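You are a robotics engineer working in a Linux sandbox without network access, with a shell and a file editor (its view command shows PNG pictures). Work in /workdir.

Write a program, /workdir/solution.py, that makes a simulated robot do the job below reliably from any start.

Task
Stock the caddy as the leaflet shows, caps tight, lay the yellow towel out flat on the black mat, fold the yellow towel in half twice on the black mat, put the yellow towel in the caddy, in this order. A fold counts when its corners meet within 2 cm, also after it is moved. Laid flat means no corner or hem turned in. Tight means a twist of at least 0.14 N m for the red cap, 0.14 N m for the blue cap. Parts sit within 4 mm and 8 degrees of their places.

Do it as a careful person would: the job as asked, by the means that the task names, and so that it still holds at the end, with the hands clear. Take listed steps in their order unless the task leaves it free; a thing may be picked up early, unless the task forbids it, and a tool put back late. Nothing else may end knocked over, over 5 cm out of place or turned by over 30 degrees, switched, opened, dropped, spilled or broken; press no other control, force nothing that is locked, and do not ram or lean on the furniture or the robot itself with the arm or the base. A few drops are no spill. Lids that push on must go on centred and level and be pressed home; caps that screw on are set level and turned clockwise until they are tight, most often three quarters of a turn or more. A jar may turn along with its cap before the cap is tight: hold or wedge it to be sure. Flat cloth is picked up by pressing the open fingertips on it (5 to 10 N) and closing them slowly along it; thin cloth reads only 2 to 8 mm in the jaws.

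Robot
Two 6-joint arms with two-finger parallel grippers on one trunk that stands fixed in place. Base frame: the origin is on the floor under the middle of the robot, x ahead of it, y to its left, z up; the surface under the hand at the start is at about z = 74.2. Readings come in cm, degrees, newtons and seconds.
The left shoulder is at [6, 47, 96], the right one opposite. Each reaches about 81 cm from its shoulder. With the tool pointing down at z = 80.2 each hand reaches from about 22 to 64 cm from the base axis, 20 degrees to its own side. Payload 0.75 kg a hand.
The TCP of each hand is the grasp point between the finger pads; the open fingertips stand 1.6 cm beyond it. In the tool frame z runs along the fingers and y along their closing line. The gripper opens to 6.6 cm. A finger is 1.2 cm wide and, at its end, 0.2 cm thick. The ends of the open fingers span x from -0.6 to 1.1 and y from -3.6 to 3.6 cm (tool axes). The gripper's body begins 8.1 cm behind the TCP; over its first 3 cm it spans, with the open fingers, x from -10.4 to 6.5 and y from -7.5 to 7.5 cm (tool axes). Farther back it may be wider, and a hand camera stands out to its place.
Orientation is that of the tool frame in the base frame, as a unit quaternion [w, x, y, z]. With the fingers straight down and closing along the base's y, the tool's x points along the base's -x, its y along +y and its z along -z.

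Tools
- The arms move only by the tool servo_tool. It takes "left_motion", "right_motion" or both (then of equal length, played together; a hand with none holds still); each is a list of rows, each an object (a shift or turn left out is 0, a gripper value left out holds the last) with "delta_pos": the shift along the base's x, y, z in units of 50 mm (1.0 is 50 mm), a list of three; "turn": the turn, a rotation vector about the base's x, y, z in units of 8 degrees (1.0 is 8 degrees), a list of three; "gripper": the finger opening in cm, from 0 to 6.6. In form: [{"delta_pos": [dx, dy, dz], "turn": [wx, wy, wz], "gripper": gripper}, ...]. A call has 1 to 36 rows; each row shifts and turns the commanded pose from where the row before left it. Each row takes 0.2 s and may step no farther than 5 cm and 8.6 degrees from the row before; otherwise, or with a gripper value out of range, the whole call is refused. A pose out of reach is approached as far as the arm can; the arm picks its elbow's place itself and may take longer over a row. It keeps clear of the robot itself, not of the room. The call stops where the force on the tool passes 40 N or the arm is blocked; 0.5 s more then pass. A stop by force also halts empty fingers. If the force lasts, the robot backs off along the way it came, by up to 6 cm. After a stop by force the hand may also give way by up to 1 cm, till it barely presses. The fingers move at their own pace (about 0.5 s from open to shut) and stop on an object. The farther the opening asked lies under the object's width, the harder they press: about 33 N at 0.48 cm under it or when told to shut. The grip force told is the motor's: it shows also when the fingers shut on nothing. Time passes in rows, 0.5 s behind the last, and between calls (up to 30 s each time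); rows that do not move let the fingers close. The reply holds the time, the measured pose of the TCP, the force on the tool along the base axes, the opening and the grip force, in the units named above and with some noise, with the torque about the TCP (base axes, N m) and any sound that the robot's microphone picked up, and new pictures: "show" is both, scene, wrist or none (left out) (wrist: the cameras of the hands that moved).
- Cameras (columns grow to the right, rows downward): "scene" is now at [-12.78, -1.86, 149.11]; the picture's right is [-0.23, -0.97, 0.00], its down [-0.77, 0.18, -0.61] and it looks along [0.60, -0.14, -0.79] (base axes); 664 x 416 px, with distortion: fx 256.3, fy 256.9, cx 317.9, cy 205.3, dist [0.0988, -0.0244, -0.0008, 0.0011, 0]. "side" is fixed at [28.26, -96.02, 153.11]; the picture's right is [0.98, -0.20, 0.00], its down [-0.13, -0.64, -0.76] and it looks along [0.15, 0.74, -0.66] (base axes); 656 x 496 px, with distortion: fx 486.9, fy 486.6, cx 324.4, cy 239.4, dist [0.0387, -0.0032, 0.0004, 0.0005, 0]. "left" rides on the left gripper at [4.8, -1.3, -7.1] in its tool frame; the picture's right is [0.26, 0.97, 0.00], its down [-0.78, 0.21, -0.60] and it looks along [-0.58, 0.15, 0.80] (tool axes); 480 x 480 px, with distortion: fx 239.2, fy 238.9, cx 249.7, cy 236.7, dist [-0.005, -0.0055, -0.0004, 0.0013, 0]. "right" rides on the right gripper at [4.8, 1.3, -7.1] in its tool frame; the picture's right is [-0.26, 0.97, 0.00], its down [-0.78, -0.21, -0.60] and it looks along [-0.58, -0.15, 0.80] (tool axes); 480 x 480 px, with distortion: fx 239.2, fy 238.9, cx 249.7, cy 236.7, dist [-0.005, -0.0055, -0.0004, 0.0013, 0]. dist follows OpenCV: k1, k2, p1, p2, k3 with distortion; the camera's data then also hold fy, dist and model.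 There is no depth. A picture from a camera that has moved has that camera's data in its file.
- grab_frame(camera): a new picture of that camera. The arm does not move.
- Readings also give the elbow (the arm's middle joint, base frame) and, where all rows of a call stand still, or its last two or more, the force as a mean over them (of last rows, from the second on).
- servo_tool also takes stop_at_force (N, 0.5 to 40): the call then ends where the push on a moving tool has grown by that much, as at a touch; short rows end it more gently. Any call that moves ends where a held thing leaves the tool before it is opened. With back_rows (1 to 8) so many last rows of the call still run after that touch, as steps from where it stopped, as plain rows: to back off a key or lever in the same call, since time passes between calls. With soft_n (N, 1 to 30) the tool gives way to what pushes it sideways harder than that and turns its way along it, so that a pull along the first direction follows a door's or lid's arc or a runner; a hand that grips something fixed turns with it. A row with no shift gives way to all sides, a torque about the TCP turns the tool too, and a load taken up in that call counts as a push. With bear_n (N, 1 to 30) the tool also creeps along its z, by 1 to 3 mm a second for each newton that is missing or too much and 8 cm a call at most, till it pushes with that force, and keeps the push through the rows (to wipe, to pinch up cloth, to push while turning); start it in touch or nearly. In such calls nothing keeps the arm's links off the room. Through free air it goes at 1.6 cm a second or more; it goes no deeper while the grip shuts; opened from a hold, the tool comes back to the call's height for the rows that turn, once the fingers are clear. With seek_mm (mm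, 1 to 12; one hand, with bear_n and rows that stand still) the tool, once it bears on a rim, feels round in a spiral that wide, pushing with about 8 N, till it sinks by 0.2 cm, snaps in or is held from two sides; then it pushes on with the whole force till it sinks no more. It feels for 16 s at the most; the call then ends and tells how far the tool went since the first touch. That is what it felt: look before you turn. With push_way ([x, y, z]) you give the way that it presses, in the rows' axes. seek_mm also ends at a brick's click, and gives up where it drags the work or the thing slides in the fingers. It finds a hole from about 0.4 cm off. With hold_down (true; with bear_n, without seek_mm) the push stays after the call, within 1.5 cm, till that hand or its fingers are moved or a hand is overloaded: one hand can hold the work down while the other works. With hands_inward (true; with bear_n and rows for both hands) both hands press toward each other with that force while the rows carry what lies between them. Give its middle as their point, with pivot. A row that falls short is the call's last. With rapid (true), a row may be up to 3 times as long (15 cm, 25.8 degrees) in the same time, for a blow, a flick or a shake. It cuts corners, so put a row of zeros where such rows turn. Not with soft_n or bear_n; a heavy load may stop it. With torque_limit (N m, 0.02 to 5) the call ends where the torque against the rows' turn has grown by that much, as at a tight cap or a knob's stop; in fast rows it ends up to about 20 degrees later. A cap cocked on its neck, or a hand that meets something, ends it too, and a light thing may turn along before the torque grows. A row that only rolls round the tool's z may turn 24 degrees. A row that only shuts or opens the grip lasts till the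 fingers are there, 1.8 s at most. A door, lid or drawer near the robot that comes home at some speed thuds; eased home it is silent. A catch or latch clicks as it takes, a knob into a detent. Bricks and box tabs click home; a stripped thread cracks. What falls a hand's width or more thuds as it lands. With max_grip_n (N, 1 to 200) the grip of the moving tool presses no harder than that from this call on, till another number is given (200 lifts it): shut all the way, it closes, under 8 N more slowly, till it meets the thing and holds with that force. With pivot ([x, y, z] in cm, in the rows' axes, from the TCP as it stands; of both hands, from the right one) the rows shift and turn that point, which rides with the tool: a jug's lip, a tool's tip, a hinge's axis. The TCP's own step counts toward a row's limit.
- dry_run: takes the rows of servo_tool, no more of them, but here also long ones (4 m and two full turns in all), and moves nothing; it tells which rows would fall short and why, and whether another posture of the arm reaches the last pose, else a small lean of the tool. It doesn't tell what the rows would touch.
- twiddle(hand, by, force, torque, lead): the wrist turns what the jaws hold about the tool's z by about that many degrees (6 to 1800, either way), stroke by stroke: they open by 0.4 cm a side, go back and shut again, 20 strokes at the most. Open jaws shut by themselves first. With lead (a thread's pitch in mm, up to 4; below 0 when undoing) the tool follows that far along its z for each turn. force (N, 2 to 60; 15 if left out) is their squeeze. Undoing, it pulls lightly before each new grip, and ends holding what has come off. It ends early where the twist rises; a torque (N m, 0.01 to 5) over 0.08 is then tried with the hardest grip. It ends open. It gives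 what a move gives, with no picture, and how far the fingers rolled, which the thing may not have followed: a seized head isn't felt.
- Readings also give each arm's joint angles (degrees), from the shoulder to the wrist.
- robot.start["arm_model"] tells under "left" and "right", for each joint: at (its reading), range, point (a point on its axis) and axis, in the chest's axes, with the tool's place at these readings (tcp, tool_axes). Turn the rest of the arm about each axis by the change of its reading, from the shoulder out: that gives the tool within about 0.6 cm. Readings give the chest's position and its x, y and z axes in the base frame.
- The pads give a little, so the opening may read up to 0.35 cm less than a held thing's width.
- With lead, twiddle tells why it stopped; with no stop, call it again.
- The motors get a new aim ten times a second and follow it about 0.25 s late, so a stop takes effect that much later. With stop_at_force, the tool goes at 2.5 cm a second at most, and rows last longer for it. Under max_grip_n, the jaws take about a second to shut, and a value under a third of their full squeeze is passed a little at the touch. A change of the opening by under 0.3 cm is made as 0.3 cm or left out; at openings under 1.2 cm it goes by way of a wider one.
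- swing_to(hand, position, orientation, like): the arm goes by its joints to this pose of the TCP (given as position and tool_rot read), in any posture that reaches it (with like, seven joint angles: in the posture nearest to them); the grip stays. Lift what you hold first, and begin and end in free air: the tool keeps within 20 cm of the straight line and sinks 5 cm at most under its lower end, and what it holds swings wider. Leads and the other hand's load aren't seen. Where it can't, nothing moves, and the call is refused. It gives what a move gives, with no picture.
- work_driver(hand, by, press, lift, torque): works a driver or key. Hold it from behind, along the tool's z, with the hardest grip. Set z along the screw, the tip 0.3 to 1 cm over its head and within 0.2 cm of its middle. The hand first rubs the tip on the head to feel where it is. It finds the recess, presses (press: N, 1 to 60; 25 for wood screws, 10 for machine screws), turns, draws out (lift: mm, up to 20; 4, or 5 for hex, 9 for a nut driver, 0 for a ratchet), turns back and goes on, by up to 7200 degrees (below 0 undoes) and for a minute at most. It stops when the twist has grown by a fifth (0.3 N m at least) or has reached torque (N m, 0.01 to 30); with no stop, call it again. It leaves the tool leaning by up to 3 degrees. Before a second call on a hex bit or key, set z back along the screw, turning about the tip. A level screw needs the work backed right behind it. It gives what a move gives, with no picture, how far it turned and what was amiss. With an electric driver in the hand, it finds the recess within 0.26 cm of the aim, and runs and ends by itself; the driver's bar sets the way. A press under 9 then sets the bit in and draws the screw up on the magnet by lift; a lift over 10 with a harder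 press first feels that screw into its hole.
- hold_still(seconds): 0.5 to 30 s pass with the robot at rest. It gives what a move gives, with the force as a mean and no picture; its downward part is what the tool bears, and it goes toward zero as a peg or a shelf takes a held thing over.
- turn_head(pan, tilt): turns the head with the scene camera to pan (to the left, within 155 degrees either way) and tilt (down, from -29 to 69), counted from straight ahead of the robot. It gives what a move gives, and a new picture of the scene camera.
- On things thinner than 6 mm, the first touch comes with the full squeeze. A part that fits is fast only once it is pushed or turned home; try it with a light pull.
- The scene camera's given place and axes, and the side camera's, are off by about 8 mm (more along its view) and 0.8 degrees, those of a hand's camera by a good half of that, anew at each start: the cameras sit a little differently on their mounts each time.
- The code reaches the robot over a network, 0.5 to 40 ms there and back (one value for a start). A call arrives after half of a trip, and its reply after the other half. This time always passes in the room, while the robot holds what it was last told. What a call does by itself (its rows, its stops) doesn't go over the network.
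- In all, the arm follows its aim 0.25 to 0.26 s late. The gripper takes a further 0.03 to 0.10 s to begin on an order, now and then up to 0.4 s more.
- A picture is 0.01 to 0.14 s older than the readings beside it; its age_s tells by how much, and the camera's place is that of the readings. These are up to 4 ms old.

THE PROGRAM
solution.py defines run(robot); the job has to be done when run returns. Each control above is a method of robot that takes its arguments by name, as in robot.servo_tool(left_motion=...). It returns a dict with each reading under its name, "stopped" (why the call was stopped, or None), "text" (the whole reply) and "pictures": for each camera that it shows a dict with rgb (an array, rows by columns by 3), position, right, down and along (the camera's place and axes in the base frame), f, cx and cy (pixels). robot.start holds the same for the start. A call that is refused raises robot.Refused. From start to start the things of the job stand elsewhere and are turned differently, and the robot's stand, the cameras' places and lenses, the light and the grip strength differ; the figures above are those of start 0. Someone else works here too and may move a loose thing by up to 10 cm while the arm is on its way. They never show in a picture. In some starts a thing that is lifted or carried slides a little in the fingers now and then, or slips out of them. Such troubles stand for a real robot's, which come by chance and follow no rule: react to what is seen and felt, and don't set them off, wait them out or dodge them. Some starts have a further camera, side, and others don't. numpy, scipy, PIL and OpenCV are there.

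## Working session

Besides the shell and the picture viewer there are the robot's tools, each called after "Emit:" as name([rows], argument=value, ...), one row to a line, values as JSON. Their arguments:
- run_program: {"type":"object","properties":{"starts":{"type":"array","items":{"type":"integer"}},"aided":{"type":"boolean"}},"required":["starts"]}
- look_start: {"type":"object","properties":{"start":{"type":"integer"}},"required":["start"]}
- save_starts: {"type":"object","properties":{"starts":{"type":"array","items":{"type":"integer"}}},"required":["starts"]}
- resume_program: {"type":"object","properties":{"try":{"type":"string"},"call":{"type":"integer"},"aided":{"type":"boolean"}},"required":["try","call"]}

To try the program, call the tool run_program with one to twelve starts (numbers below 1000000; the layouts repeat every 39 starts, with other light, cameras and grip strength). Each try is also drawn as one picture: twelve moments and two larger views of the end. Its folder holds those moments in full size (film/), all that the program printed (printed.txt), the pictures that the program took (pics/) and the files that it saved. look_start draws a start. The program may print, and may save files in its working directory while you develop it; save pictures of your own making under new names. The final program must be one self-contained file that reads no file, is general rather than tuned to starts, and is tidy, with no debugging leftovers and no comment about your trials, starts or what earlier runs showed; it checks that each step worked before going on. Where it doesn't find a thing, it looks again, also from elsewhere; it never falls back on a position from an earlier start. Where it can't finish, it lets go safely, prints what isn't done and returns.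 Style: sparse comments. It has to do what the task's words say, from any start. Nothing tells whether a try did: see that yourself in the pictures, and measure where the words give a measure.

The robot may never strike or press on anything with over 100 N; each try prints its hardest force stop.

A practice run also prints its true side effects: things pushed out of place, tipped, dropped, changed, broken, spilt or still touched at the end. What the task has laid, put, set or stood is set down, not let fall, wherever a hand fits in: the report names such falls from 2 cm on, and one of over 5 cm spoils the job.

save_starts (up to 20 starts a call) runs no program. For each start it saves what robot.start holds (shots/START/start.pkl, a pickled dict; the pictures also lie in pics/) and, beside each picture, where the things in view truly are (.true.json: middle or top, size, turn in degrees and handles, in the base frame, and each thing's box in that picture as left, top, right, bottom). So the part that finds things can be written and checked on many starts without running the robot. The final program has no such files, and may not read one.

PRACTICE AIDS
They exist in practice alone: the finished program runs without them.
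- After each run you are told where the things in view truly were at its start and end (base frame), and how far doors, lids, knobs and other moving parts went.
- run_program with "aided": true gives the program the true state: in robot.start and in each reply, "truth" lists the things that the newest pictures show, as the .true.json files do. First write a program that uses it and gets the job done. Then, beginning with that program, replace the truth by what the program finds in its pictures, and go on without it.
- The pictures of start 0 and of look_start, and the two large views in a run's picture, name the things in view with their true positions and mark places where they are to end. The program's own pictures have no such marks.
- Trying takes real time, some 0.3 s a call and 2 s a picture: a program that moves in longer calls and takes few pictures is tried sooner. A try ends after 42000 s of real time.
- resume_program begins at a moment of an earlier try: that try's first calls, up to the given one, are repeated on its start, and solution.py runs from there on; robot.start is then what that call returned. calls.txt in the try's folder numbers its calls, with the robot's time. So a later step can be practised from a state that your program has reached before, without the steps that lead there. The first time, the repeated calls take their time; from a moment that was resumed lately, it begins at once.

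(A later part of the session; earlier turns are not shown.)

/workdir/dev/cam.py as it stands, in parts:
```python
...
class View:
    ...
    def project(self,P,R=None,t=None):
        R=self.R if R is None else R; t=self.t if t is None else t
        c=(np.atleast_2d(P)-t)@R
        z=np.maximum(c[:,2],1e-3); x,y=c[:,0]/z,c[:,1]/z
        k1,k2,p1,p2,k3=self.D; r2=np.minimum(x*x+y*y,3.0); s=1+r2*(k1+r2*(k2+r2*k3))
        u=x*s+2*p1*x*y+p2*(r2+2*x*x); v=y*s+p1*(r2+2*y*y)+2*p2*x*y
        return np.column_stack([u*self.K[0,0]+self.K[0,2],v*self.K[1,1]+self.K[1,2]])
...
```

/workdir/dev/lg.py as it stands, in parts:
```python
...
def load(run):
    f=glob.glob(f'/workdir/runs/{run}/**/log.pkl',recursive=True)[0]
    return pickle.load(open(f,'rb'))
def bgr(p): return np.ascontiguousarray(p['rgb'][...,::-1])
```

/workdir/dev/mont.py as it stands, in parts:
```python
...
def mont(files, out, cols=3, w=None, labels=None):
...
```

```bash
cd /workdir; cat dev/cam.py dev/lg.py dev/mont.py dev/fing.py dev/geo.py dev/cal.py
```

```text
import cv2, numpy as np
from scipy.spatial.transform import Rotation as Rot
from scipy.optimize import least_squares
class View:
    def __init__(self,p):
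        self.rgb=p['rgb']; self.t=np.array(p['position'],float)
        M=np.column_stack([p['right'],p['down'],p['along']]); self.R=Rot.from_matrix(M).as_matrix()
        self.K=np.array([[p['f'],0,p['cx']],[0,p.get('fy',p['f']),p['cy']],[0,0,1.]]); self.D=np.array(p.get('dist',[0]*5),float)
    def project(self,P,R=None,t=None):
        R=self.R if R is None else R; t=self.t if t is None else t
        c=(np.atleast_2d(P)-t)@R
        z=np.maximum(c[:,2],1e-3); x,y=c[:,0]/z,c[:,1]/z
        k1,k2,p1,p2,k3=self.D; r2=np.minimum(x*x+y*y,3.0); s=1+r2*(k1+r2*(k2+r2*k3))
        u=x*s+2*p1*x*y+p2*(r2+2*x*x); v=y*s+p1*(r2+2*y*y)+2*p2*x*y
        return np.column_stack([u*self.K[0,0]+self.K[0,2],v*self.K[1,1]+self.K[1,2]])
    def rays(self,uv):
        n=cv2.undistortPointsIter(np.asarray(uv,float).reshape(-1,1,2),self.K,self.D,None,None,(3,30,1e-8)).reshape(-1,2)
        return np.column_stack([n,np.ones(len(n))])@self.R.T
    def on_plane(self,uv,z):
        d=self.rays(uv); return self.t+d*((z-self.t[2])/d[:,2])[:,None]
import pickle, sys, glob, cv2, numpy as np
sys.path.insert(0,'/workdir/dev')
from mont import mont
def load(run):
    f=glob.glob(f'/workdir/runs/{run}/**/log.pkl',recursive=True)[0]
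    return pickle.load(open(f,'rb'))
def bgr(p): return np.ascontiguousarray(p['rgb'][...,::-1])
import sys, cv2, numpy as np
def mont(files, out, cols=3, w=None, labels=None):
    ims=[cv2.imread(f) if isinstance(f,str) else f for f in files]
    if w is None: w=ims[0].shape[1]
    h=max(int(i.shape[0]*w/i.shape[1]) for i in ims)
    rows=(len(ims)+cols-1)//cols
    M=np.zeros((rows*h,cols*w,3),np.uint8)
    for k,i in enumerate(ims):
        j=cv2.resize(i,(w,int(i.shape[0]*w/i.shape[1])),interpolation=cv2.INTER_AREA if w<i.shape[1] else cv2.INTER_CUBIC)
        lab=labels[k] if labels else (files[k][-28:] if isinstance(files[k],str) else str(k))
        cv2.putText(j,lab,(3,14),0,0.45,(0,0,0),3);cv2.putText(j,lab,(3,14),0,0.45,(255,255,255),1)
        M[(k//cols)*h:(k//cols)*h+j.shape[0],(k%cols)*w:(k%cols+1)*w]=j
    cv2.imwrite(out,M)
if __name__=='__main__':
    mont(sys.argv[4:],sys.argv[1],int(sys.argv[2]),int(sys.argv[3]))
import sys; sys.path.insert(0,'/workdir/dev')
from cal import *
def toolview(r,h):
    v=View(r['pictures'][h]); tcp=np.array(r[h+'_position']); Rt=quat_matrix(r[h+'_tool_rot'])
    v.t=Rt.T@(v.t-tcp); v.R=Rt.T@v.R; return v
data=[]
for s in range(40):
    r=pickle.load(open(f'/workdir/shots/{s}/start.pkl','rb'))
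    for h in HANDS: data.append((s,h,toolview(r,h),r[h+'_grip_width']))
for h in HANDS:
    T=np.array([d[2].t for d in data if d[1]==h]); print(h,T.mean(0).round(3),T.std(0).round(3), Rot.from_matrix([d[2].R for d in data if d[1]==h]).mean().as_rotvec(degrees=True))
for run in ['004_start0','004_start5','004_start7']:
    for t,r in load(run):
        if t=='pre': data.append((int(run[9:]),'left',toolview(r,'left'),r['left_grip_width']))
def model(G,w):
    A,B,C,D=G.reshape(4,3); P=[];T=[]
    for sg in(1,-1):
        for a,b,n,l0 in((C,A,14,.08),(A,B,5,.2),(B,D,14,.08)):
            s=np.linspace(l0,1-l0,n)[:,None]; p=a+(b-a)*s+vec(0,w/2,0); P.append(p*vec(1,sg,1)); T.append(np.tile(unit(b-a)*vec(1,sg,1)*sg,(n,1)))
    return np.vstack(P),np.vstack(T)
G=np.array([[.45,.15,1.6],[-.45,0,1.6],[.75,1.2,-1],[-1.0,0,-1]]).ravel()
def normals(v,P,T,t):
    u=v.project(P,v.R,t); tt=v.project(P+T*.01,v.R,t)-u; tt/=np.linalg.norm(tt,axis=1)[:,None]
    return u,np.column_stack([-tt[:,1],tt[:,0]])
lum=[cv2.GaussianBlur(d[2].rgb.astype(np.float32).mean(2),(0,0),.8) for d in data]
off=[]
for (s,h,v,w),f in zip(data,lum):
    P,T=model(G,w); best=(-1e9,None); fb=np.log(cv2.GaussianBlur(f,(0,0),1.5)+10); gx,gy=cv2.Sobel(fb,5,1,0),cv2.Sobel(fb,5,0,1)
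    for dz in np.arange(-1.8,1.81,.2):
        u,n=normals(v,P,T,v.t+v.R[:,2]*dz)
        S=np.stack(np.meshgrid(np.arange(-36,37,2),np.arange(-36,37,2)),-1).reshape(-1,1,2)
        q=np.clip(np.round(u+S).astype(int),0,479)
        sc=np.clip(gx[q[...,1],q[...,0]]*n[:,0]+gy[q[...,1],q[...,0]]*n[:,1],-.6,.6).sum(1)
        k=sc.argmax()
        if sc[k]>best[0]: best=(sc[k],v.R@vec(-S[k,0,0]/239*(9.3-dz),-S[k,0,1]/239*(9.3-dz),dz))
    off.append(best[1])
off=np.array(off); rots=np.zeros_like(off)
for rng in(7,5,3,2.5):
    M=[]
    for (s,h,v,w),f,o,ro in zip(data,lum,off,rots):
        P,T=model(G,w); u,n=normals(v,P,T,v.t+o); ss=np.arange(-rng,rng+.01,.5); S=u[:,None]+n[:,None]*ss[None,:,None]
        gr=np.gradient(map_coordinates(f,[S[...,1],S[...,0]],order=1,mode='nearest'),axis=1)
        j=np.clip(gr.argmax(1),1,len(ss)-2); i=np.arange(len(j)); a,b,c=gr[i,j-1],gr[i,j],gr[i,j+1]
        M.append((u+n*(ss[j]+.5*np.clip(.5*(a-c)/(a-2*b+c-1e-9),-1,1))[:,None],n,b>1.5))
    def geo(x): return np.array([[x[0],x[1],1.6],[x[2],0,1.6],[x[3],x[4],-1],[x[5],x[6],-1]]).ravel()
    def res(x):
        Gx=geo(x); O=x[7:].reshape(-1,3); out=[]
        for (s,h,v,w),(U,n,ok),o in zip(data,M,O):
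            out.append(((v.project(model(Gx,w)[0],v.R,v.t+o)-U)*n).sum(1)*ok)
        return np.concatenate(out+[O.ravel()*1.0])
    from scipy.sparse import lil_matrix
    N=len(data); sp=lil_matrix((N*66+N*3,7+3*N)); sp[:N*66,:7]=1
    for k in range(N): sp[k*66:(k+1)*66,7+3*k:10+3*k]=1; sp[N*66+3*k:N*66+3*k+3,7+3*k:10+3*k]=1
    sol=least_squares(res,np.r_[G[[0,1,3,6,7,9,10]],off.ravel()],jac_sparsity=sp,loss='soft_l1',f_scale=.5,max_nfev=25)
    G=geo(sol.x); off=sol.x[7:].reshape(-1,3); print(G.reshape(4,3).round(3).tolist(),np.median(abs(sol.fun[sol.fun!=0])))
cam=np.array([d[2].R.T@o for d,o in zip(data,off)])
print('mean tool',off.mean(0).round(2),'sd cam',cam.std(0).round(2),'max',abs(cam).max(0).round(2))
for k,d in enumerate(data):
    if d[0] in(0,5,7): print(d[0],d[1],d[3],off[k].round(2),M[k][2].sum())
print('few edges',sorted([m[2].sum() for m in M])[:8])
import sys; sys.path.insert(0,'/workdir/dev')
from cal import *
def hits(v,F,P,T,R,t,rng,M):
    u=v.project(P,R,t); tt=v.project(P+T*0.01,R,t)-u; tt/=np.linalg.norm(tt,axis=1)[:,None]+1e-9
    nn=np.column_stack([-tt[:,1],tt[:,0]])
    s=np.arange(-rng,rng+.01,0.5); S=u[:,None]+nn[:,None]*s[None,:,None]
    gr=-np.gradient(map_coordinates(F,[S[...,1],S[...,0]],order=1,mode='nearest'),axis=1)
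    gr[map_coordinates(M,[S[...,1],S[...,0]],order=0,cval=1)>0]=0
    j=np.clip(gr.argmax(1),1,len(s)-2); i=np.arange(len(j)); a,b,c=gr[i,j-1],gr[i,j],gr[i,j+1]
    return u+nn*(s[j]+.5*np.clip(.5*(a-c)/(a-2*b+c-1e-9),-1,1))[:,None],nn,(b>1.5)&(((P-t)@R)[:,2]>3)
def model(G,mat,t):
    x,y,z=mat; C=[(x-21,y-22,z),(x+21,y-22,z),(x+21,y+22,z),(x-21,y+22,z)]
    it=[('mat',)+seg(C[i],C[(i+1)%4],50) for i in range(4)]
    cx,cy=x-3,y-36.5; C=[vec(cx-14.8,cy-11.3,0),vec(cx+14.8,cy-11.3,0),vec(cx+14.8,cy+11.3,0),vec(cx-14.8,cy+11.3,0)]
    for i in range(4):
        a,b=C[i],C[(i+1)%4]; zz=vec(0,0,74 if np.dot(t-a,np.cross(b-a,UP))>0 else 77.6)
        it.append(('mat',)+seg(a+zz,b+zz,30))
    for k,sg in(('red',1),('blue',-1)):
        it.append((k,)+ring((cx+G[0],cy+sg*G[1],G[4]),G[2],40))
        P,T=ring((cx+G[0],cy+sg*G[1],G[4]),G[3],40); it.append((k,P,-T))
    return it
G=np.array([11.0,5.6,3.2,2.6,77.6]); V=[]
for run in ['004_start0','004_start5','004_start7']:
    for tag,r in load(run):
        if tag=='cal' and 'right' in r['pictures']:
            mat=[t for t in r['truth'] if t['name']=='black mat'][0]['top']
            if r['right_position'][1]-mat[1]>-25: continue
            v=View(r['pictures']['right']); f=cv2.GaussianBlur(v.rgb.astype(np.float32),(0,0),0.8); r_,g,b=f[...,0],f[...,1],f[...,2]
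            e={'004_start0':(-1.2,-1.4,4.2),'004_start5':(-1.3,.2,-2.8),'004_start7':(-1.4,.9,2.6)}[run]
            V.append([v,{'mat':-(g-(r_+b)/2),'red':r_-(g+b)/2,'blue':b-(r_+g)/2},mat,np.r_[e,0,0,0]])
M=fingers('right')
for rng in(20,14,8,5,3,3):
    H=[]
    for v,F,mat,x in V:
        R,t=rot(x[:3])@v.R,v.t+x[3:]
        h=[hits(v,F[k],P,T,R,t,rng,M) for k,P,T in model(G,mat,v.t)]
        H.append([np.concatenate(a) for a in zip(*h)])
    def res(z):
        out=[]
        for (v,F,mat,_),(U,N,ok),x in zip(V,H,z[5:].reshape(-1,6)):
            P=np.vstack([m[1] for m in model(z[:5],mat,v.t)])
            out.append(((v.project(P,rot(x[:3])@v.R,v.t+x[3:])-U)*N).sum(1)[ok])
        return np.concatenate(out+[(z[5:]-z0[5:])*.5,(z[:5]-G)*(1 if rng<10 else 30)])
    z0=np.concatenate([G]+[a[3] for a in V])
    s=least_squares(res,z0,loss='cauchy',f_scale=rng/6,max_nfev=8); G=s.x[:5]
    for a,x in zip(V,s.x[5:].reshape(-1,6)): a[3]=x
    print(G.round(3),np.median(abs(s.fun)).round(2))
for a in V: print(a[3].round(2))
import sys; sys.path.insert(0,'/workdir/dev')
from lg import *
from cam import *
from base0 import *
from scipy.ndimage import map_coordinates
def seg(a,b,n): 
    s=np.linspace(0.03,0.97,n)[:,None]; a=vec(*a);b=vec(*b); return a+(b-a)*s, np.tile(unit(b-a),(n,1))
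def ring(c,r,n):
    a=np.linspace(0,2*np.pi,n,endpoint=False); return np.column_stack([c[0]+r*np.cos(a),c[1]+r*np.sin(a),np.full(n,c[2])]),np.column_stack([-np.sin(a),np.cos(a),0*a])
def fingers(h):
    m=np.zeros((480,480),np.uint8)
    P=[[(0,285),(185,195),(200,225),(165,480),(0,480)],[(325,160),(480,165),(480,440),(455,430),(325,200)]] if h=='right' else [[(0,195),(195,165),(200,200),(75,480),(0,480)],[(335,205),(480,275),(480,480),(370,480),(318,240)]]
    for p in P: cv2.fillPoly(m,[np.array(p)],1)
    return cv2.dilate(m,np.ones((9,9)))
def fit(v,h,mat,RR=(3.35,),wx=8.0,wy=5.5):
    f=cv2.GaussianBlur(v.rgb.astype(np.float32),(0,0),0.8); r,g,b=f[...,0],f[...,1],f[...,2]
    F={'mat':-(g-(r+b)/2),'red':r-(g+b)/2,'blue':b-(r+g)/2}
    x,y,z=mat; C=[(x-21,y-22,z),(x+21,y-22,z),(x+21,y+22,z),(x-21,y+22,z)]
    items=[('mat',)+seg(C[i],C[(i+1)%4],50) for i in range(4)]
    items+=[('red',)+ring((x+wx,y-36.5+wy,77.6),RR[0],40),('blue',)+ring((x+wx,y-36.5-wy,77.6),RR[0],40)]
    M=fingers(h); R,t=v.R.copy(),v.t.copy()
    for rng in (35,25,15,8,4,3):
        Ps=[];Ns=[];Us=[];K=[]
        for k,P,T in items:
            u=v.project(P,R,t); n=v.project(P+np.cross(T,UP)*0.01,R,t)-u; tt=v.project(P+T*0.01,R,t)-u
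            tt/=np.linalg.norm(tt,axis=1)[:,None]+1e-9; nn=np.column_stack([tt[:,1],-tt[:,0]]); nn*=np.sign((nn*n).sum(1))[:,None]
            s=np.arange(-rng,rng+.01,0.5); S=u[:,None]+nn[:,None]*s[None,:,None]
            val=map_coordinates(F[k],[S[...,1],S[...,0]],order=1,mode='nearest'); gr=-np.gradient(val,axis=1)
            bad=map_coordinates(M,[S[...,1],S[...,0]],order=0,cval=1)>0; gr[bad]=0
            j=np.clip(gr.argmax(1),1,len(s)-2); i=np.arange(len(j)); a,b_,c=gr[i,j-1],gr[i,j],gr[i,j+1]
            off=s[j]+0.5*np.clip(0.5*(a-c)/(a-2*b_+c-1e-9),-1,1)
            ok=(b_>2)&(((P-t)@R)[:,2]>3)
            Ps.append(P[ok]);Ns.append(nn[ok]);Us.append((u+nn*off[:,None])[ok]);K+=[k]*ok.sum()
        P,N,U=map(np.vstack,(Ps,Ns,Us))
        def res(x): return np.r_[((v.project(P,rot(x[:3])@v.R,v.t+x[3:])-U)*N).sum(1),x[:3]*0.1,x[3:]*0.5]
        s=least_squares(res,np.r_[rotvec(R@v.R.T),t-v.t],loss='cauchy',f_scale=rng/6)
        R,t=rot(s.x[:3])@v.R,v.t+s.x[3:]
    return R,t,(P,N,U,K),s
if __name__=='__main__':
  # ring geometry from views that also see the mat
  ims=[]
  for run in ['004_start0','004_start5','004_start7']:
    print(run)
    for tag,r in load(run):
        if tag!='cal': continue
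        mat=[t for t in r['truth'] if t['name']=='black mat'][0]['top']
        for h,p in r['pictures'].items():
            v=View(p); R,t,(P,N,U,K),s=fit(v,h,mat)
            dR=R@v.R.T; tcp=np.array(r[h+'_position']); Rt=quat_matrix(r[h+'_tool_rot'])
            true_tcp=t+dR@(tcp-v.t)
            cov=np.linalg.inv(s.jac.T@s.jac)*0.3**2
            print(h,tcp,'q',np.round(r[h+'_joint angles'])[[0,1,3,4,5,6]].astype(int),'rot base',s.x[:3].round(1),'tool',(Rt.T@s.x[:3]).round(1),'dtcp',(true_tcp-tcp).round(2),'n',len(P),'rms',np.median(abs(s.fun)).round(2),'sd',np.sqrt(np.diag(cov))[:3].max().round(2))
            im=bgr(p).copy()
            for a in v.project(P,R,t): cv2.circle(im,tuple(np.round(a).astype(int)),1,(0,255,255),-1)
            if run=='004_start0': ims.append(im)
  mont(ims[:12],'/workdir/v/a.png',6,320)
```

View /workdir/start0/pics/000_scene.png

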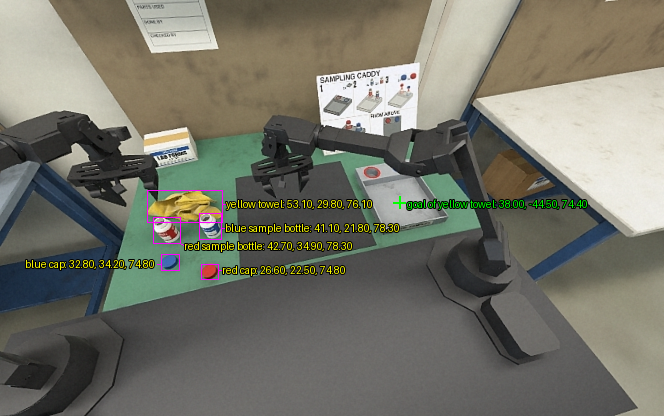

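```bash
cd /workdir; cat dev/cal2.py; cat shots/0/pics/000_scene.true.json | head -c 3000; echo; cat runs/005_start0/calls.txt | head -30; python3 dev/mont.py v/m1.png 2 640 start0/pics/000_left.png start0/pics/000_right.png start0/pics/000_side.png
```

```text
import sys; sys.path.insert(0,'/workdir/dev')
from cal import *
def fk(h,q):
    A=rot([0,0,q[0]]); up=q[1]+UPPER_ARM_BEND; fore=q[1]+q[2]
    w=SHOULDER[h]+A@(UPPER_ARM*rot([0,up,0])[:,2]+FOREARM*rot([0,fore,0])[:,2])
    R=A@rot([0,fore,0])@rot([0,0,q[3]])@rot([0,q[4],0])@rot([0,0,q[5]])
    return w+HAND*R[:,2],R
import itertools
for run in ['004_start0','004_start5','004_start7']:
  for hand in HANDS:
    obs=[]
    for tag,r in load(run):
        if tag!='cal' or hand not in r['pictures']: continue
        mat=[t for t in r['truth'] if t['name']=='black mat'][0]['top']
        v=View(r['pictures'][hand]); R,t,(P,N,U,K),s=fit(v,hand,mat,wx=8.2,wy=5.5,RR=(3.3,))
        tcp=np.array(r[hand+'_position']); Rt=quat_matrix(r[hand+'_tool_rot'])
        q=joints(hand,tcp,Rt); p0,R0=fk(hand,q)
        assert np.abs(p0-tcp).max()<0.01
        K=np.array(K)
        obs.append((v,q,R0.T@(v.t-p0),R0.T@v.R,P[K=='mat'],N[K=='mat'],U[K=='mat'],s,R,t))
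    good=[o for o in obs if np.median(abs(o[7].fun))<0.23]
    def pose(o,x):
        v,q,ct,cR=o[:4]
        p,R=fk(hand,q+x[:6]); return R@rot(x[6:9])@cR, p+R@(ct+x[9:12])
    def res(x):
        out=[]
        for o in good:
            R,t=pose(o,x); out.append(((o[0].project(o[4],R,t)-o[6])*o[5]).sum(1))
        return np.concatenate(out+[x[:6]*0.3,x[6:9]*2,x[9:]*2])
    s=least_squares(res,np.zeros(12),loss='soft_l1',f_scale=0.5)
    print(run,hand,'dq',s.x[:6].round(2),'mount',s.x[6:].round(2),'rms',np.sqrt(np.mean(s.fun**2)).round(2))
    E=[]
    for o in good:
        R,t=pose(o,s.x); E.append(np.r_[rotvec(o[8]@R.T),o[9]-t])
    print('   spread',np.sqrt((np.array(E)**2).mean(0)).round(2))
{"time_s": 0.0, "things": [{"name": "red sample bottle", "centre": [42.7, 34.9, 78.3], "size": [4.8, 4.8, 8.6], "yaw": 135.0, "tilt": 0, "foot_top_z": [74.0, 82.6], "box": [153, 217, 180, 243]}, {"name": "blue sample bottle", "centre": [41.1, 21.8, 78.3], "size": [4.8, 4.8, 8.6], "yaw": -28.0, "tilt": 0, "foot_top_z": [74.0, 82.6], "box": [199, 213, 221, 239]}, {"name": "red cap", "centre": [26.6, 22.5, 74.8], "size": [4.2, 4.2, 1.6], "yaw": 170.0, "tilt": 0, "foot_top_z": [74.0, 75.6], "box": [201, 264, 218, 279]}, {"name": "blue cap", "centre": [32.8, 34.2, 74.8], "size": [4.2, 4.2, 1.6], "yaw": -126.0, "tilt": 0, "foot_top_z": [74.0, 75.6], "box": [161, 254, 179, 270]}, {"name": "yellow towel", "centre": [53.1, 29.8, 76.1], "corners": [[47.2, 19.0, 74.1], [60.9, 27.5, 74.7], [55.8, 44.0, 74.1], [52.6, 42.9, 75.6]], "top_z": 80.7, "own_corners": [[47.7, 30.5, 74.1], [47.2, 19.0, 74.1], [52.9, 20.0, 75.8], [55.8, 44.0, 74.1]], "lies_open": 0.2, "box": [147, 190, 222, 222]}, {"name": "black mat", "top": [44.5, -8.0, 74.2], "size": [44.0, 42.0], "yaw": -90.0}, {"name": "caddy",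 "top": [38.0, -44.5, 74.4], "size": [21.6, 21.6], "yaw": -90.0}]}
1 2.3 s servo_tool
2 3.5 s turn_head
3 6.7 s servo_tool
4 7.6 s servo_tool
5 8.6 s servo_tool
6 9.3 s servo_tool
7 10.8 s servo_tool
8 17.3 s servo_tool
9 18.4 s servo_tool
10 23.1 s servo_tool
11 25.0 s servo_tool
12 25.1 s grab_frame
13 27.0 s servo_tool
14 30.7 s servo_tool
15 31.6 s servo_tool
16 34.5 s servo_tool
17 36.6 s servo_tool
```

View /workdir/v/m1.png

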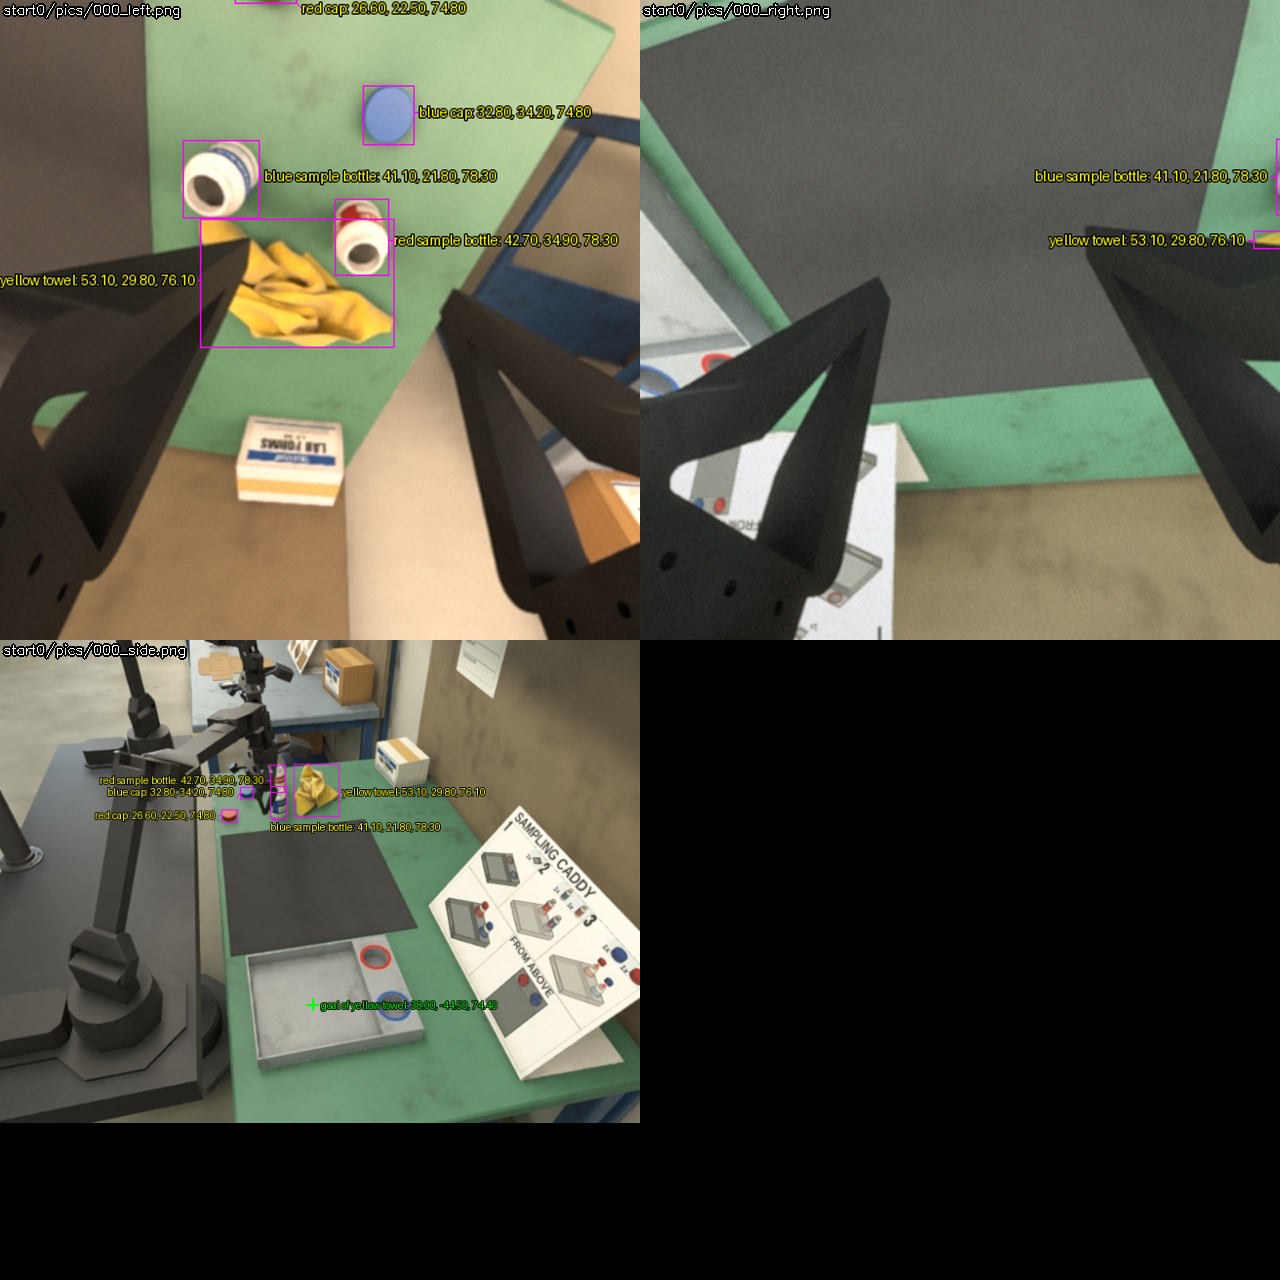

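```bash
cd /workdir; cat > dev/t1.py <<'EOF'
import sys; sys.path.insert(0,'/workdir/dev')
from lg import *
from cam import *
import json
ims=[]
cand=[]
for run in ['005_start%d'%s for s in (0,1,4,6,7,10,11,19,21,23,32,33)]:
    for tag,r in load(run):
        for c,p in r['pictures'].items():
            if c not in('left','right'): continue
            v=View(p)
            for t in r.get('truth',[]):
                if 'bottle' in t['name']:
                    P=np.array(t['centre']); u=v.project(P)[0]; d=np.linalg.norm(P-v.t)
                    if ((P-v.t)@v.R)[2]>5 and 70<u[0]<410 and 60<u[1]<400 and (u[1]<170 or 190<u[0]<330): cand.append((d,run,tag,p,u,P,v))
cand.sort(key=lambda a:a[0])
for d,run,tag,p,u,P,v in cand[:12]:
    s=int(239*7/d); im=cv2.getRectSubPix(bgr(p),(2*s,2*s),tuple(u)); ims.append(im); print(round(d,1),run,tag,(v.t-P).round(1))
mont(ims,'v/a.png',6,260)
EOF
python3 dev/t1.py
```

```text
27.0 005_start23 heap [-3.1  1.5 26.8]
27.5 005_start0 heap [-4.8 -4.2 26.7]
27.9 005_start32 heap [ 0.7  8.1 26.7]
28.3 005_start0 heap [-3.2  8.9 26.7]
29.7 005_start19 heap [-2.7 12.  27.1]
31.0 005_start0  [-10.6  -5.3  28.7]
31.1 005_start0  [-9.   7.8 28.7]
31.1 005_start11  [-6.  -1.9 30.5]
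31.8 005_start6  [ -8.1 -10.6  28.8]
34.3 005_start1  [-3.3 -0.9 34.1]
35.3 005_start33  [ 1.1 -4.9 35. ]
35.8 005_start23  [-7.   4.1 34.9]
```

View /workdir/v/a.png

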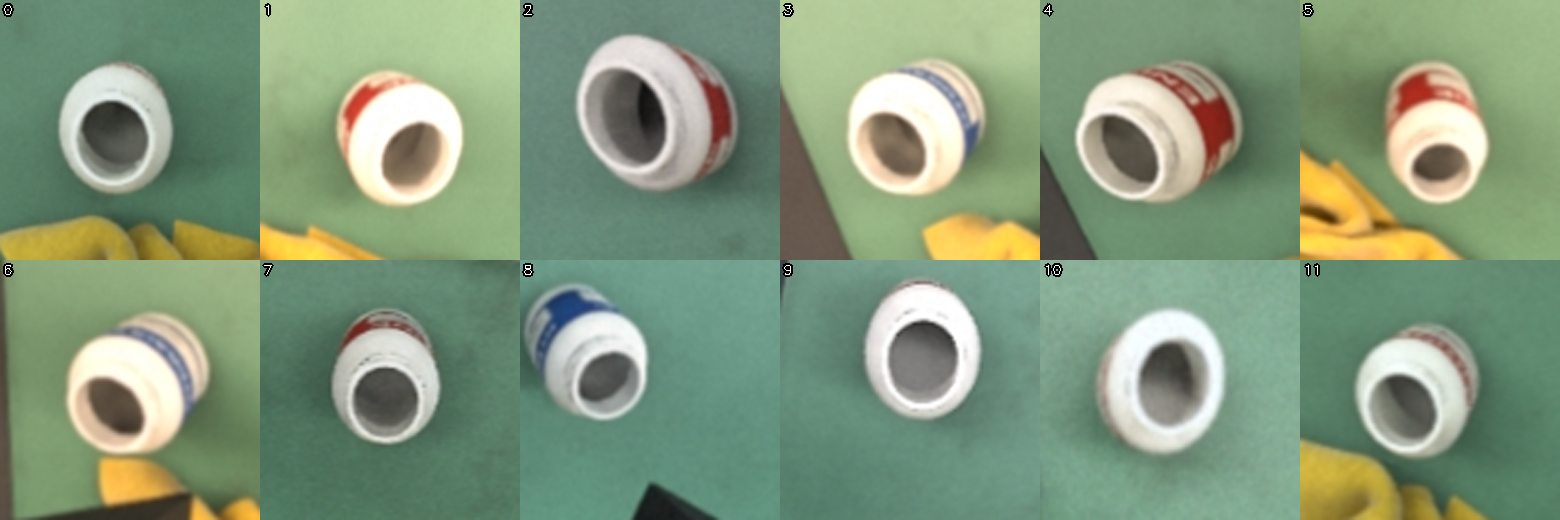

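```bash
cd /workdir; cat > dev/t2.py <<'EOF'
import sys; sys.path.insert(0,'/workdir/dev')
from lg import *
from cam import *
import json
S={}
def patch(v,P,r=1):
    u=np.round(v.project(P)[0]).astype(int); h,w=v.rgb.shape[:2]
    if ((np.array(P)-v.t)@v.R)[2]<3 or not(r<=u[0]<w-r and r<=u[1]<h-r): return None
    return np.median(v.rgb[u[1]-r:u[1]+r+1,u[0]-r:u[0]+r+1].reshape(-1,3),0)
for s in range(40):
    r=pickle.load(open(f'/workdir/shots/{s}/start.pkl','rb'))
    for c in('scene','left'):
        p=r['pictures'][c]; v=View(p)
        T={t['name']:t for t in json.load(open(f'/workdir/shots/{s}/pics/000_{c}.true.json'))['things']}
        rgb=v.rgb.reshape(-1,3).astype(float)
        # grey estimate: dark, low-chroma pixels
        l=rgb.mean(1); ch=np.log(rgb+4); ch=ch-ch.mean(1,keepdims=True)
        ok=(l>15)&(l<110)&(np.abs(ch).max(1)<.3)
        g=np.median(ch[ok],0)
        def put(k,col):
            if col is None: return
            x=np.log(col+4.)-g; S.setdefault((c,k),[]).append([x[0]-x[1],x[2]-x[1],col.mean(),s])
        S.setdefault((c,'cast'),[]).append([g[0]-g[1],g[2]-g[1],0,s])
        def box(n,f):
            if n in T and 'box' in T[n]:
                a,b,cc,d=T[n]['box']; px=v.rgb[max(b,0):d,max(a,0):cc].reshape(-1,3).astype(float)
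                if len(px)>100:
                    sc=f(np.log(px+4)-g); put(n,np.median(px[sc>=np.quantile(sc,.9 if 'bottle' in n else .6)],0))
        for n in('red cap','red sample bottle'): box(n,lambda x:x[:,0]-x[:,1])
        for n in('blue cap','blue sample bottle'): box(n,lambda x:x[:,2]-x[:,1])
        box('yellow towel',lambda x:x[:,0]-x[:,2])
        x=np.log(rgb+4)-g; gr=x[:,1]-np.maximum(x[:,0],x[:,2]); put('table',np.median(rgb[gr>.07],0))
        if 'black mat' in T:
            m=T['black mat']['top']; q=[patch(v,(m[0]+dx,m[1]+dy,74.2),2) for dx in(-17,-10,0) for dy in(5,12,18)]; q=[a for a in q if a is not None]
            if q: put('mat',np.median(q,0))
for k,a in S.items():
    a=np.array(a); print(k,len(a),'R-G',np.quantile(a[:,0],[0,.1,.5,.9,1]).round(2),'B-G',np.quantile(a[:,1],[0,.1,.5,.9,1]).round(2),'lum',np.quantile(a[:,2],[0,.5,1]).round())
EOF
python3 dev/t2.py
```

```text
('scene', 'cast') 40 R-G [-0.05 -0.04  0.01  0.05  0.11] B-G [-0.12 -0.08 -0.04  0.02  0.05] lum [0. 0. 0.]
('scene', 'red cap') 40 R-G [1.1  1.11 1.17 1.25 1.32] B-G [-0.18 -0.14 -0.12 -0.09 -0.04] lum [ 80. 102. 133.]
('scene', 'red sample bottle') 40 R-G [0.39 0.44 0.94 1.18 1.25] B-G [-0.27 -0.22 -0.13 -0.07 -0.04] lum [ 51.  70. 125.]
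('scene', 'blue cap') 40 R-G [-0.55 -0.52 -0.48 -0.44 -0.42] B-G [0.48 0.5  0.52 0.55 0.57] lum [ 88. 107. 134.]
('scene', 'blue sample bottle') 40 R-G [-0.65 -0.59 -0.43 -0.23 -0.19] B-G [0.25 0.31 0.47 0.53 0.56] lum [ 52.  69. 105.]
('scene', 'yellow towel') 40 R-G [0.09 0.13 0.15 0.16 0.18] B-G [-0.91 -0.86 -0.79 -0.72 -0.59] lum [105. 139. 169.]
('scene', 'table') 40 R-G [-0.38 -0.37 -0.36 -0.36 -0.35] B-G [-0.21 -0.2  -0.19 -0.18 -0.16] lum [ 92. 116. 140.]
('scene', 'mat') 40 R-G [-0.02 -0.01 -0.01  0.01  0.01] B-G [-0.    0.    0.02  0.04  0.06] lum [55. 71. 89.]
('left', 'cast') 40 R-G [-0.1  -0.07 -0.01  0.04  0.13] B-G [-0.16 -0.1  -0.05  0.    0.03] lum [0. 0. 0.]
('left', 'red sample bottle') 39 R-G [0.03 0.06 0.31 1.11 1.21] B-G [-0.19 -0.16 -0.05 -0.02 -0.  ] lum [ 57. 109. 250.]
('left', 'blue cap') 39 R-G [-0.51 -0.44 -0.33 -0.15  0.03] B-G [-0.04  0.35  0.46  0.54  0.56] lum [ 99. 130. 192.]
('left', 'blue sample bottle') 39 R-G [-0.54 -0.51 -0.23 -0.01  0.06] B-G [-0.01  0.06  0.33  0.51  0.55] lum [ 32.  86. 255.]
('left', 'yellow towel') 40 R-G [0.12 0.15 0.17 0.2  0.22] B-G [-0.93 -0.88 -0.83 -0.78 -0.7 ] lum [114. 153. 187.]
('left', 'table') 40 R-G [-0.34 -0.34 -0.31 -0.29 -0.28] B-G [-0.19 -0.18 -0.16 -0.14 -0.12] lum [102. 128. 161.]
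('left', 'mat') 40 R-G [-0.    0.    0.01  0.03  0.04] B-G [-0.02  0.    0.03  0.06  0.08] lum [56. 73. 91.]
('left', 'red cap') 38 R-G [0.45 0.6  1.06 1.25 1.28] B-G [-0.13 -0.1  -0.06  0.01  0.02] lum [ 96. 122. 182.]
```

```bash
cd /workdir; df -h . | tail -1; du -sh runs; ls runs/005_start0 runs/005_start0/pics; cat > dev/t3.py <<'EOF'
import sys; sys.path.insert(0,'/workdir/dev')
from lg import *
L=load('005_start0')
import glob
fs=sorted(glob.glob('runs/005_start0/pics/*.png'))
for tag,r in L:
    for c,p in r['pictures'].items():
        print(tag,c,[f[-14:] for f in fs if cv2.imread(f).shape==p['rgb'].shape and (cv2.imread(f)==bgr(p)).all()])
r=L[2][1]; print({k:v for k,v in r.items() if k not in('pictures','truth')}); print({k:v for k,v in list(r['pictures'].values())[0].items() if k!='rgb'})
EOF
python3 dev/t3.py
```

```text
/dev/vda        252G  1.9G   80G   3% /
356M	runs
runs/005_start0:
calls.txt
film
film.png
log.pkl
pics
printed.txt
solution.py

runs/005_start0/pics:
000_left.json
000_left.png
000_right.json
000_right.png
000_scene.json
000_scene.png
000_side.json
000_side.png
001_left.json
001_left.png
001_right.json
001_right.png
002_scene.json
002_scene.png
007_left.json
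007_left.png
011_left.json
011_left.png
014_right.json
014_right.png
014_scene.json
014_scene.png
015_side.json
015_side.png
020_scene.json
020_scene.png
021_right.json
021_right.png
021_scene.json
021_scene.png
 scene ['/000_scene.png']
 right ['/000_right.png']
 left ['s/000_left.png']
 side ['s/000_side.png']
heap right ['/001_right.png']
heap left ['s/001_left.png']
head scene ['/002_scene.png']
near left ['s/007_left.png']
lift left ['s/011_left.png']
hang scene ['/014_scene.png']
hang right ['/014_right.png']
hang side ['s/015_side.png']
laid scene ['/020_scene.png']
laid scene ['/021_scene.png']
laid right ['/021_right.png']
{'stopped': None, 'text': 'clock: 3.5\nleft_position: [42.78, 29.84, 97.96]\nleft_tool_rot: [-0.002, 0.216, 0.976, -0.003]\nleft_ft_force: [-2.2, 1.2, -0.4]\nleft_torque: [0.14, 0.06, 0.05]\nleft_grip_width: 6.6\nleft_finger_force: 0.1\nleft_joint angles: [24.8, 10.6, 0.0, 91.9, 0.4, 77.8, -0.3]\nleft_elbow: [16.31, 42.2, 124.39]\nright_position: [24.99, -41.49, 104.8]\nright_tool_rot: [0.001, -0.13, 0.992, 0.011]\nright_ft_force: [5.7, 1.6, 2.7]\nright_torque: [-0.04, -0.22, -0.05]\nright_grip_width: 6.6\nright_finger_force: 0.1\nright_joint angles: [15.0, -30.9, 0.0, 121.0, 1.2, 89.8, 0.0]\nright_elbow: [-3.92, -49.71, 124.81]\nchest position: [-0.01, -0.01, 96.01]\nchest axes: [[1.0, 0.0, 0.0], [0.0, 1.0, 0.0], [0.0, 0.0, 1.0]]\nhead pan, tilt: [0.0, 45.0]', 'clock': 3.5, 'left_position': [42.78, 29.84, 97.96], 'left_tool_rot': [-0.002, 0.216, 0.976, -0.003], 'left_ft_force': [-2.2, 1.2, -0.4], 'left_torque': [0.14, 0.06, 0.05], 'left_grip_width': 6.6, 'left_finger_force': 0.1, 'left_joint angles': [24.8, 10.6, 0.0, 91.9, 0.4, 77.8, -0.3], 'left_elbow': [16.31, 42.2, 124.39], 'right_position': [24.99, -41.49, 104.8], 'right_tool_rot': [0.001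, -0.13, 0.992, 0.011], 'right_ft_force': [5.7, 1.6, 2.7], 'right_torque': [-0.04, -0.22, -0.05], 'right_grip_width': 6.6, 'right_finger_force': 0.1, 'right_joint angles': [15.0, -30.9, 0.0, 121.0, 1.2, 89.8, 0.0], 'right_elbow': [-3.92, -49.71, 124.81], 'chest position': [-0.01, -0.01, 96.01], 'chest axes': [[1.0, 0.0, 0.0], [0.0, 1.0, 0.0], [0.0, 0.0, 1.0]], 'head pan, tilt': [0.0, 45.0]}
{'position': array([-11.83,  -0.  , 150.17]), 'right': array([-8.e-04, -1.e+00,  0.e+00]), 'down': array([-7.071e-01,  6.000e-04, -7.071e-01]), 'along': array([ 7.071e-01, -6.000e-04, -7.071e-01]), 'f': 256.3, 'cx': 317.9, 'cy': 205.3, 'fy': 256.9, 'dist': array([ 0.0988, -0.0244, -0.0008,  0.0011,  0.    ]), 'model': 'radial', 'age_s': 0.038}
```

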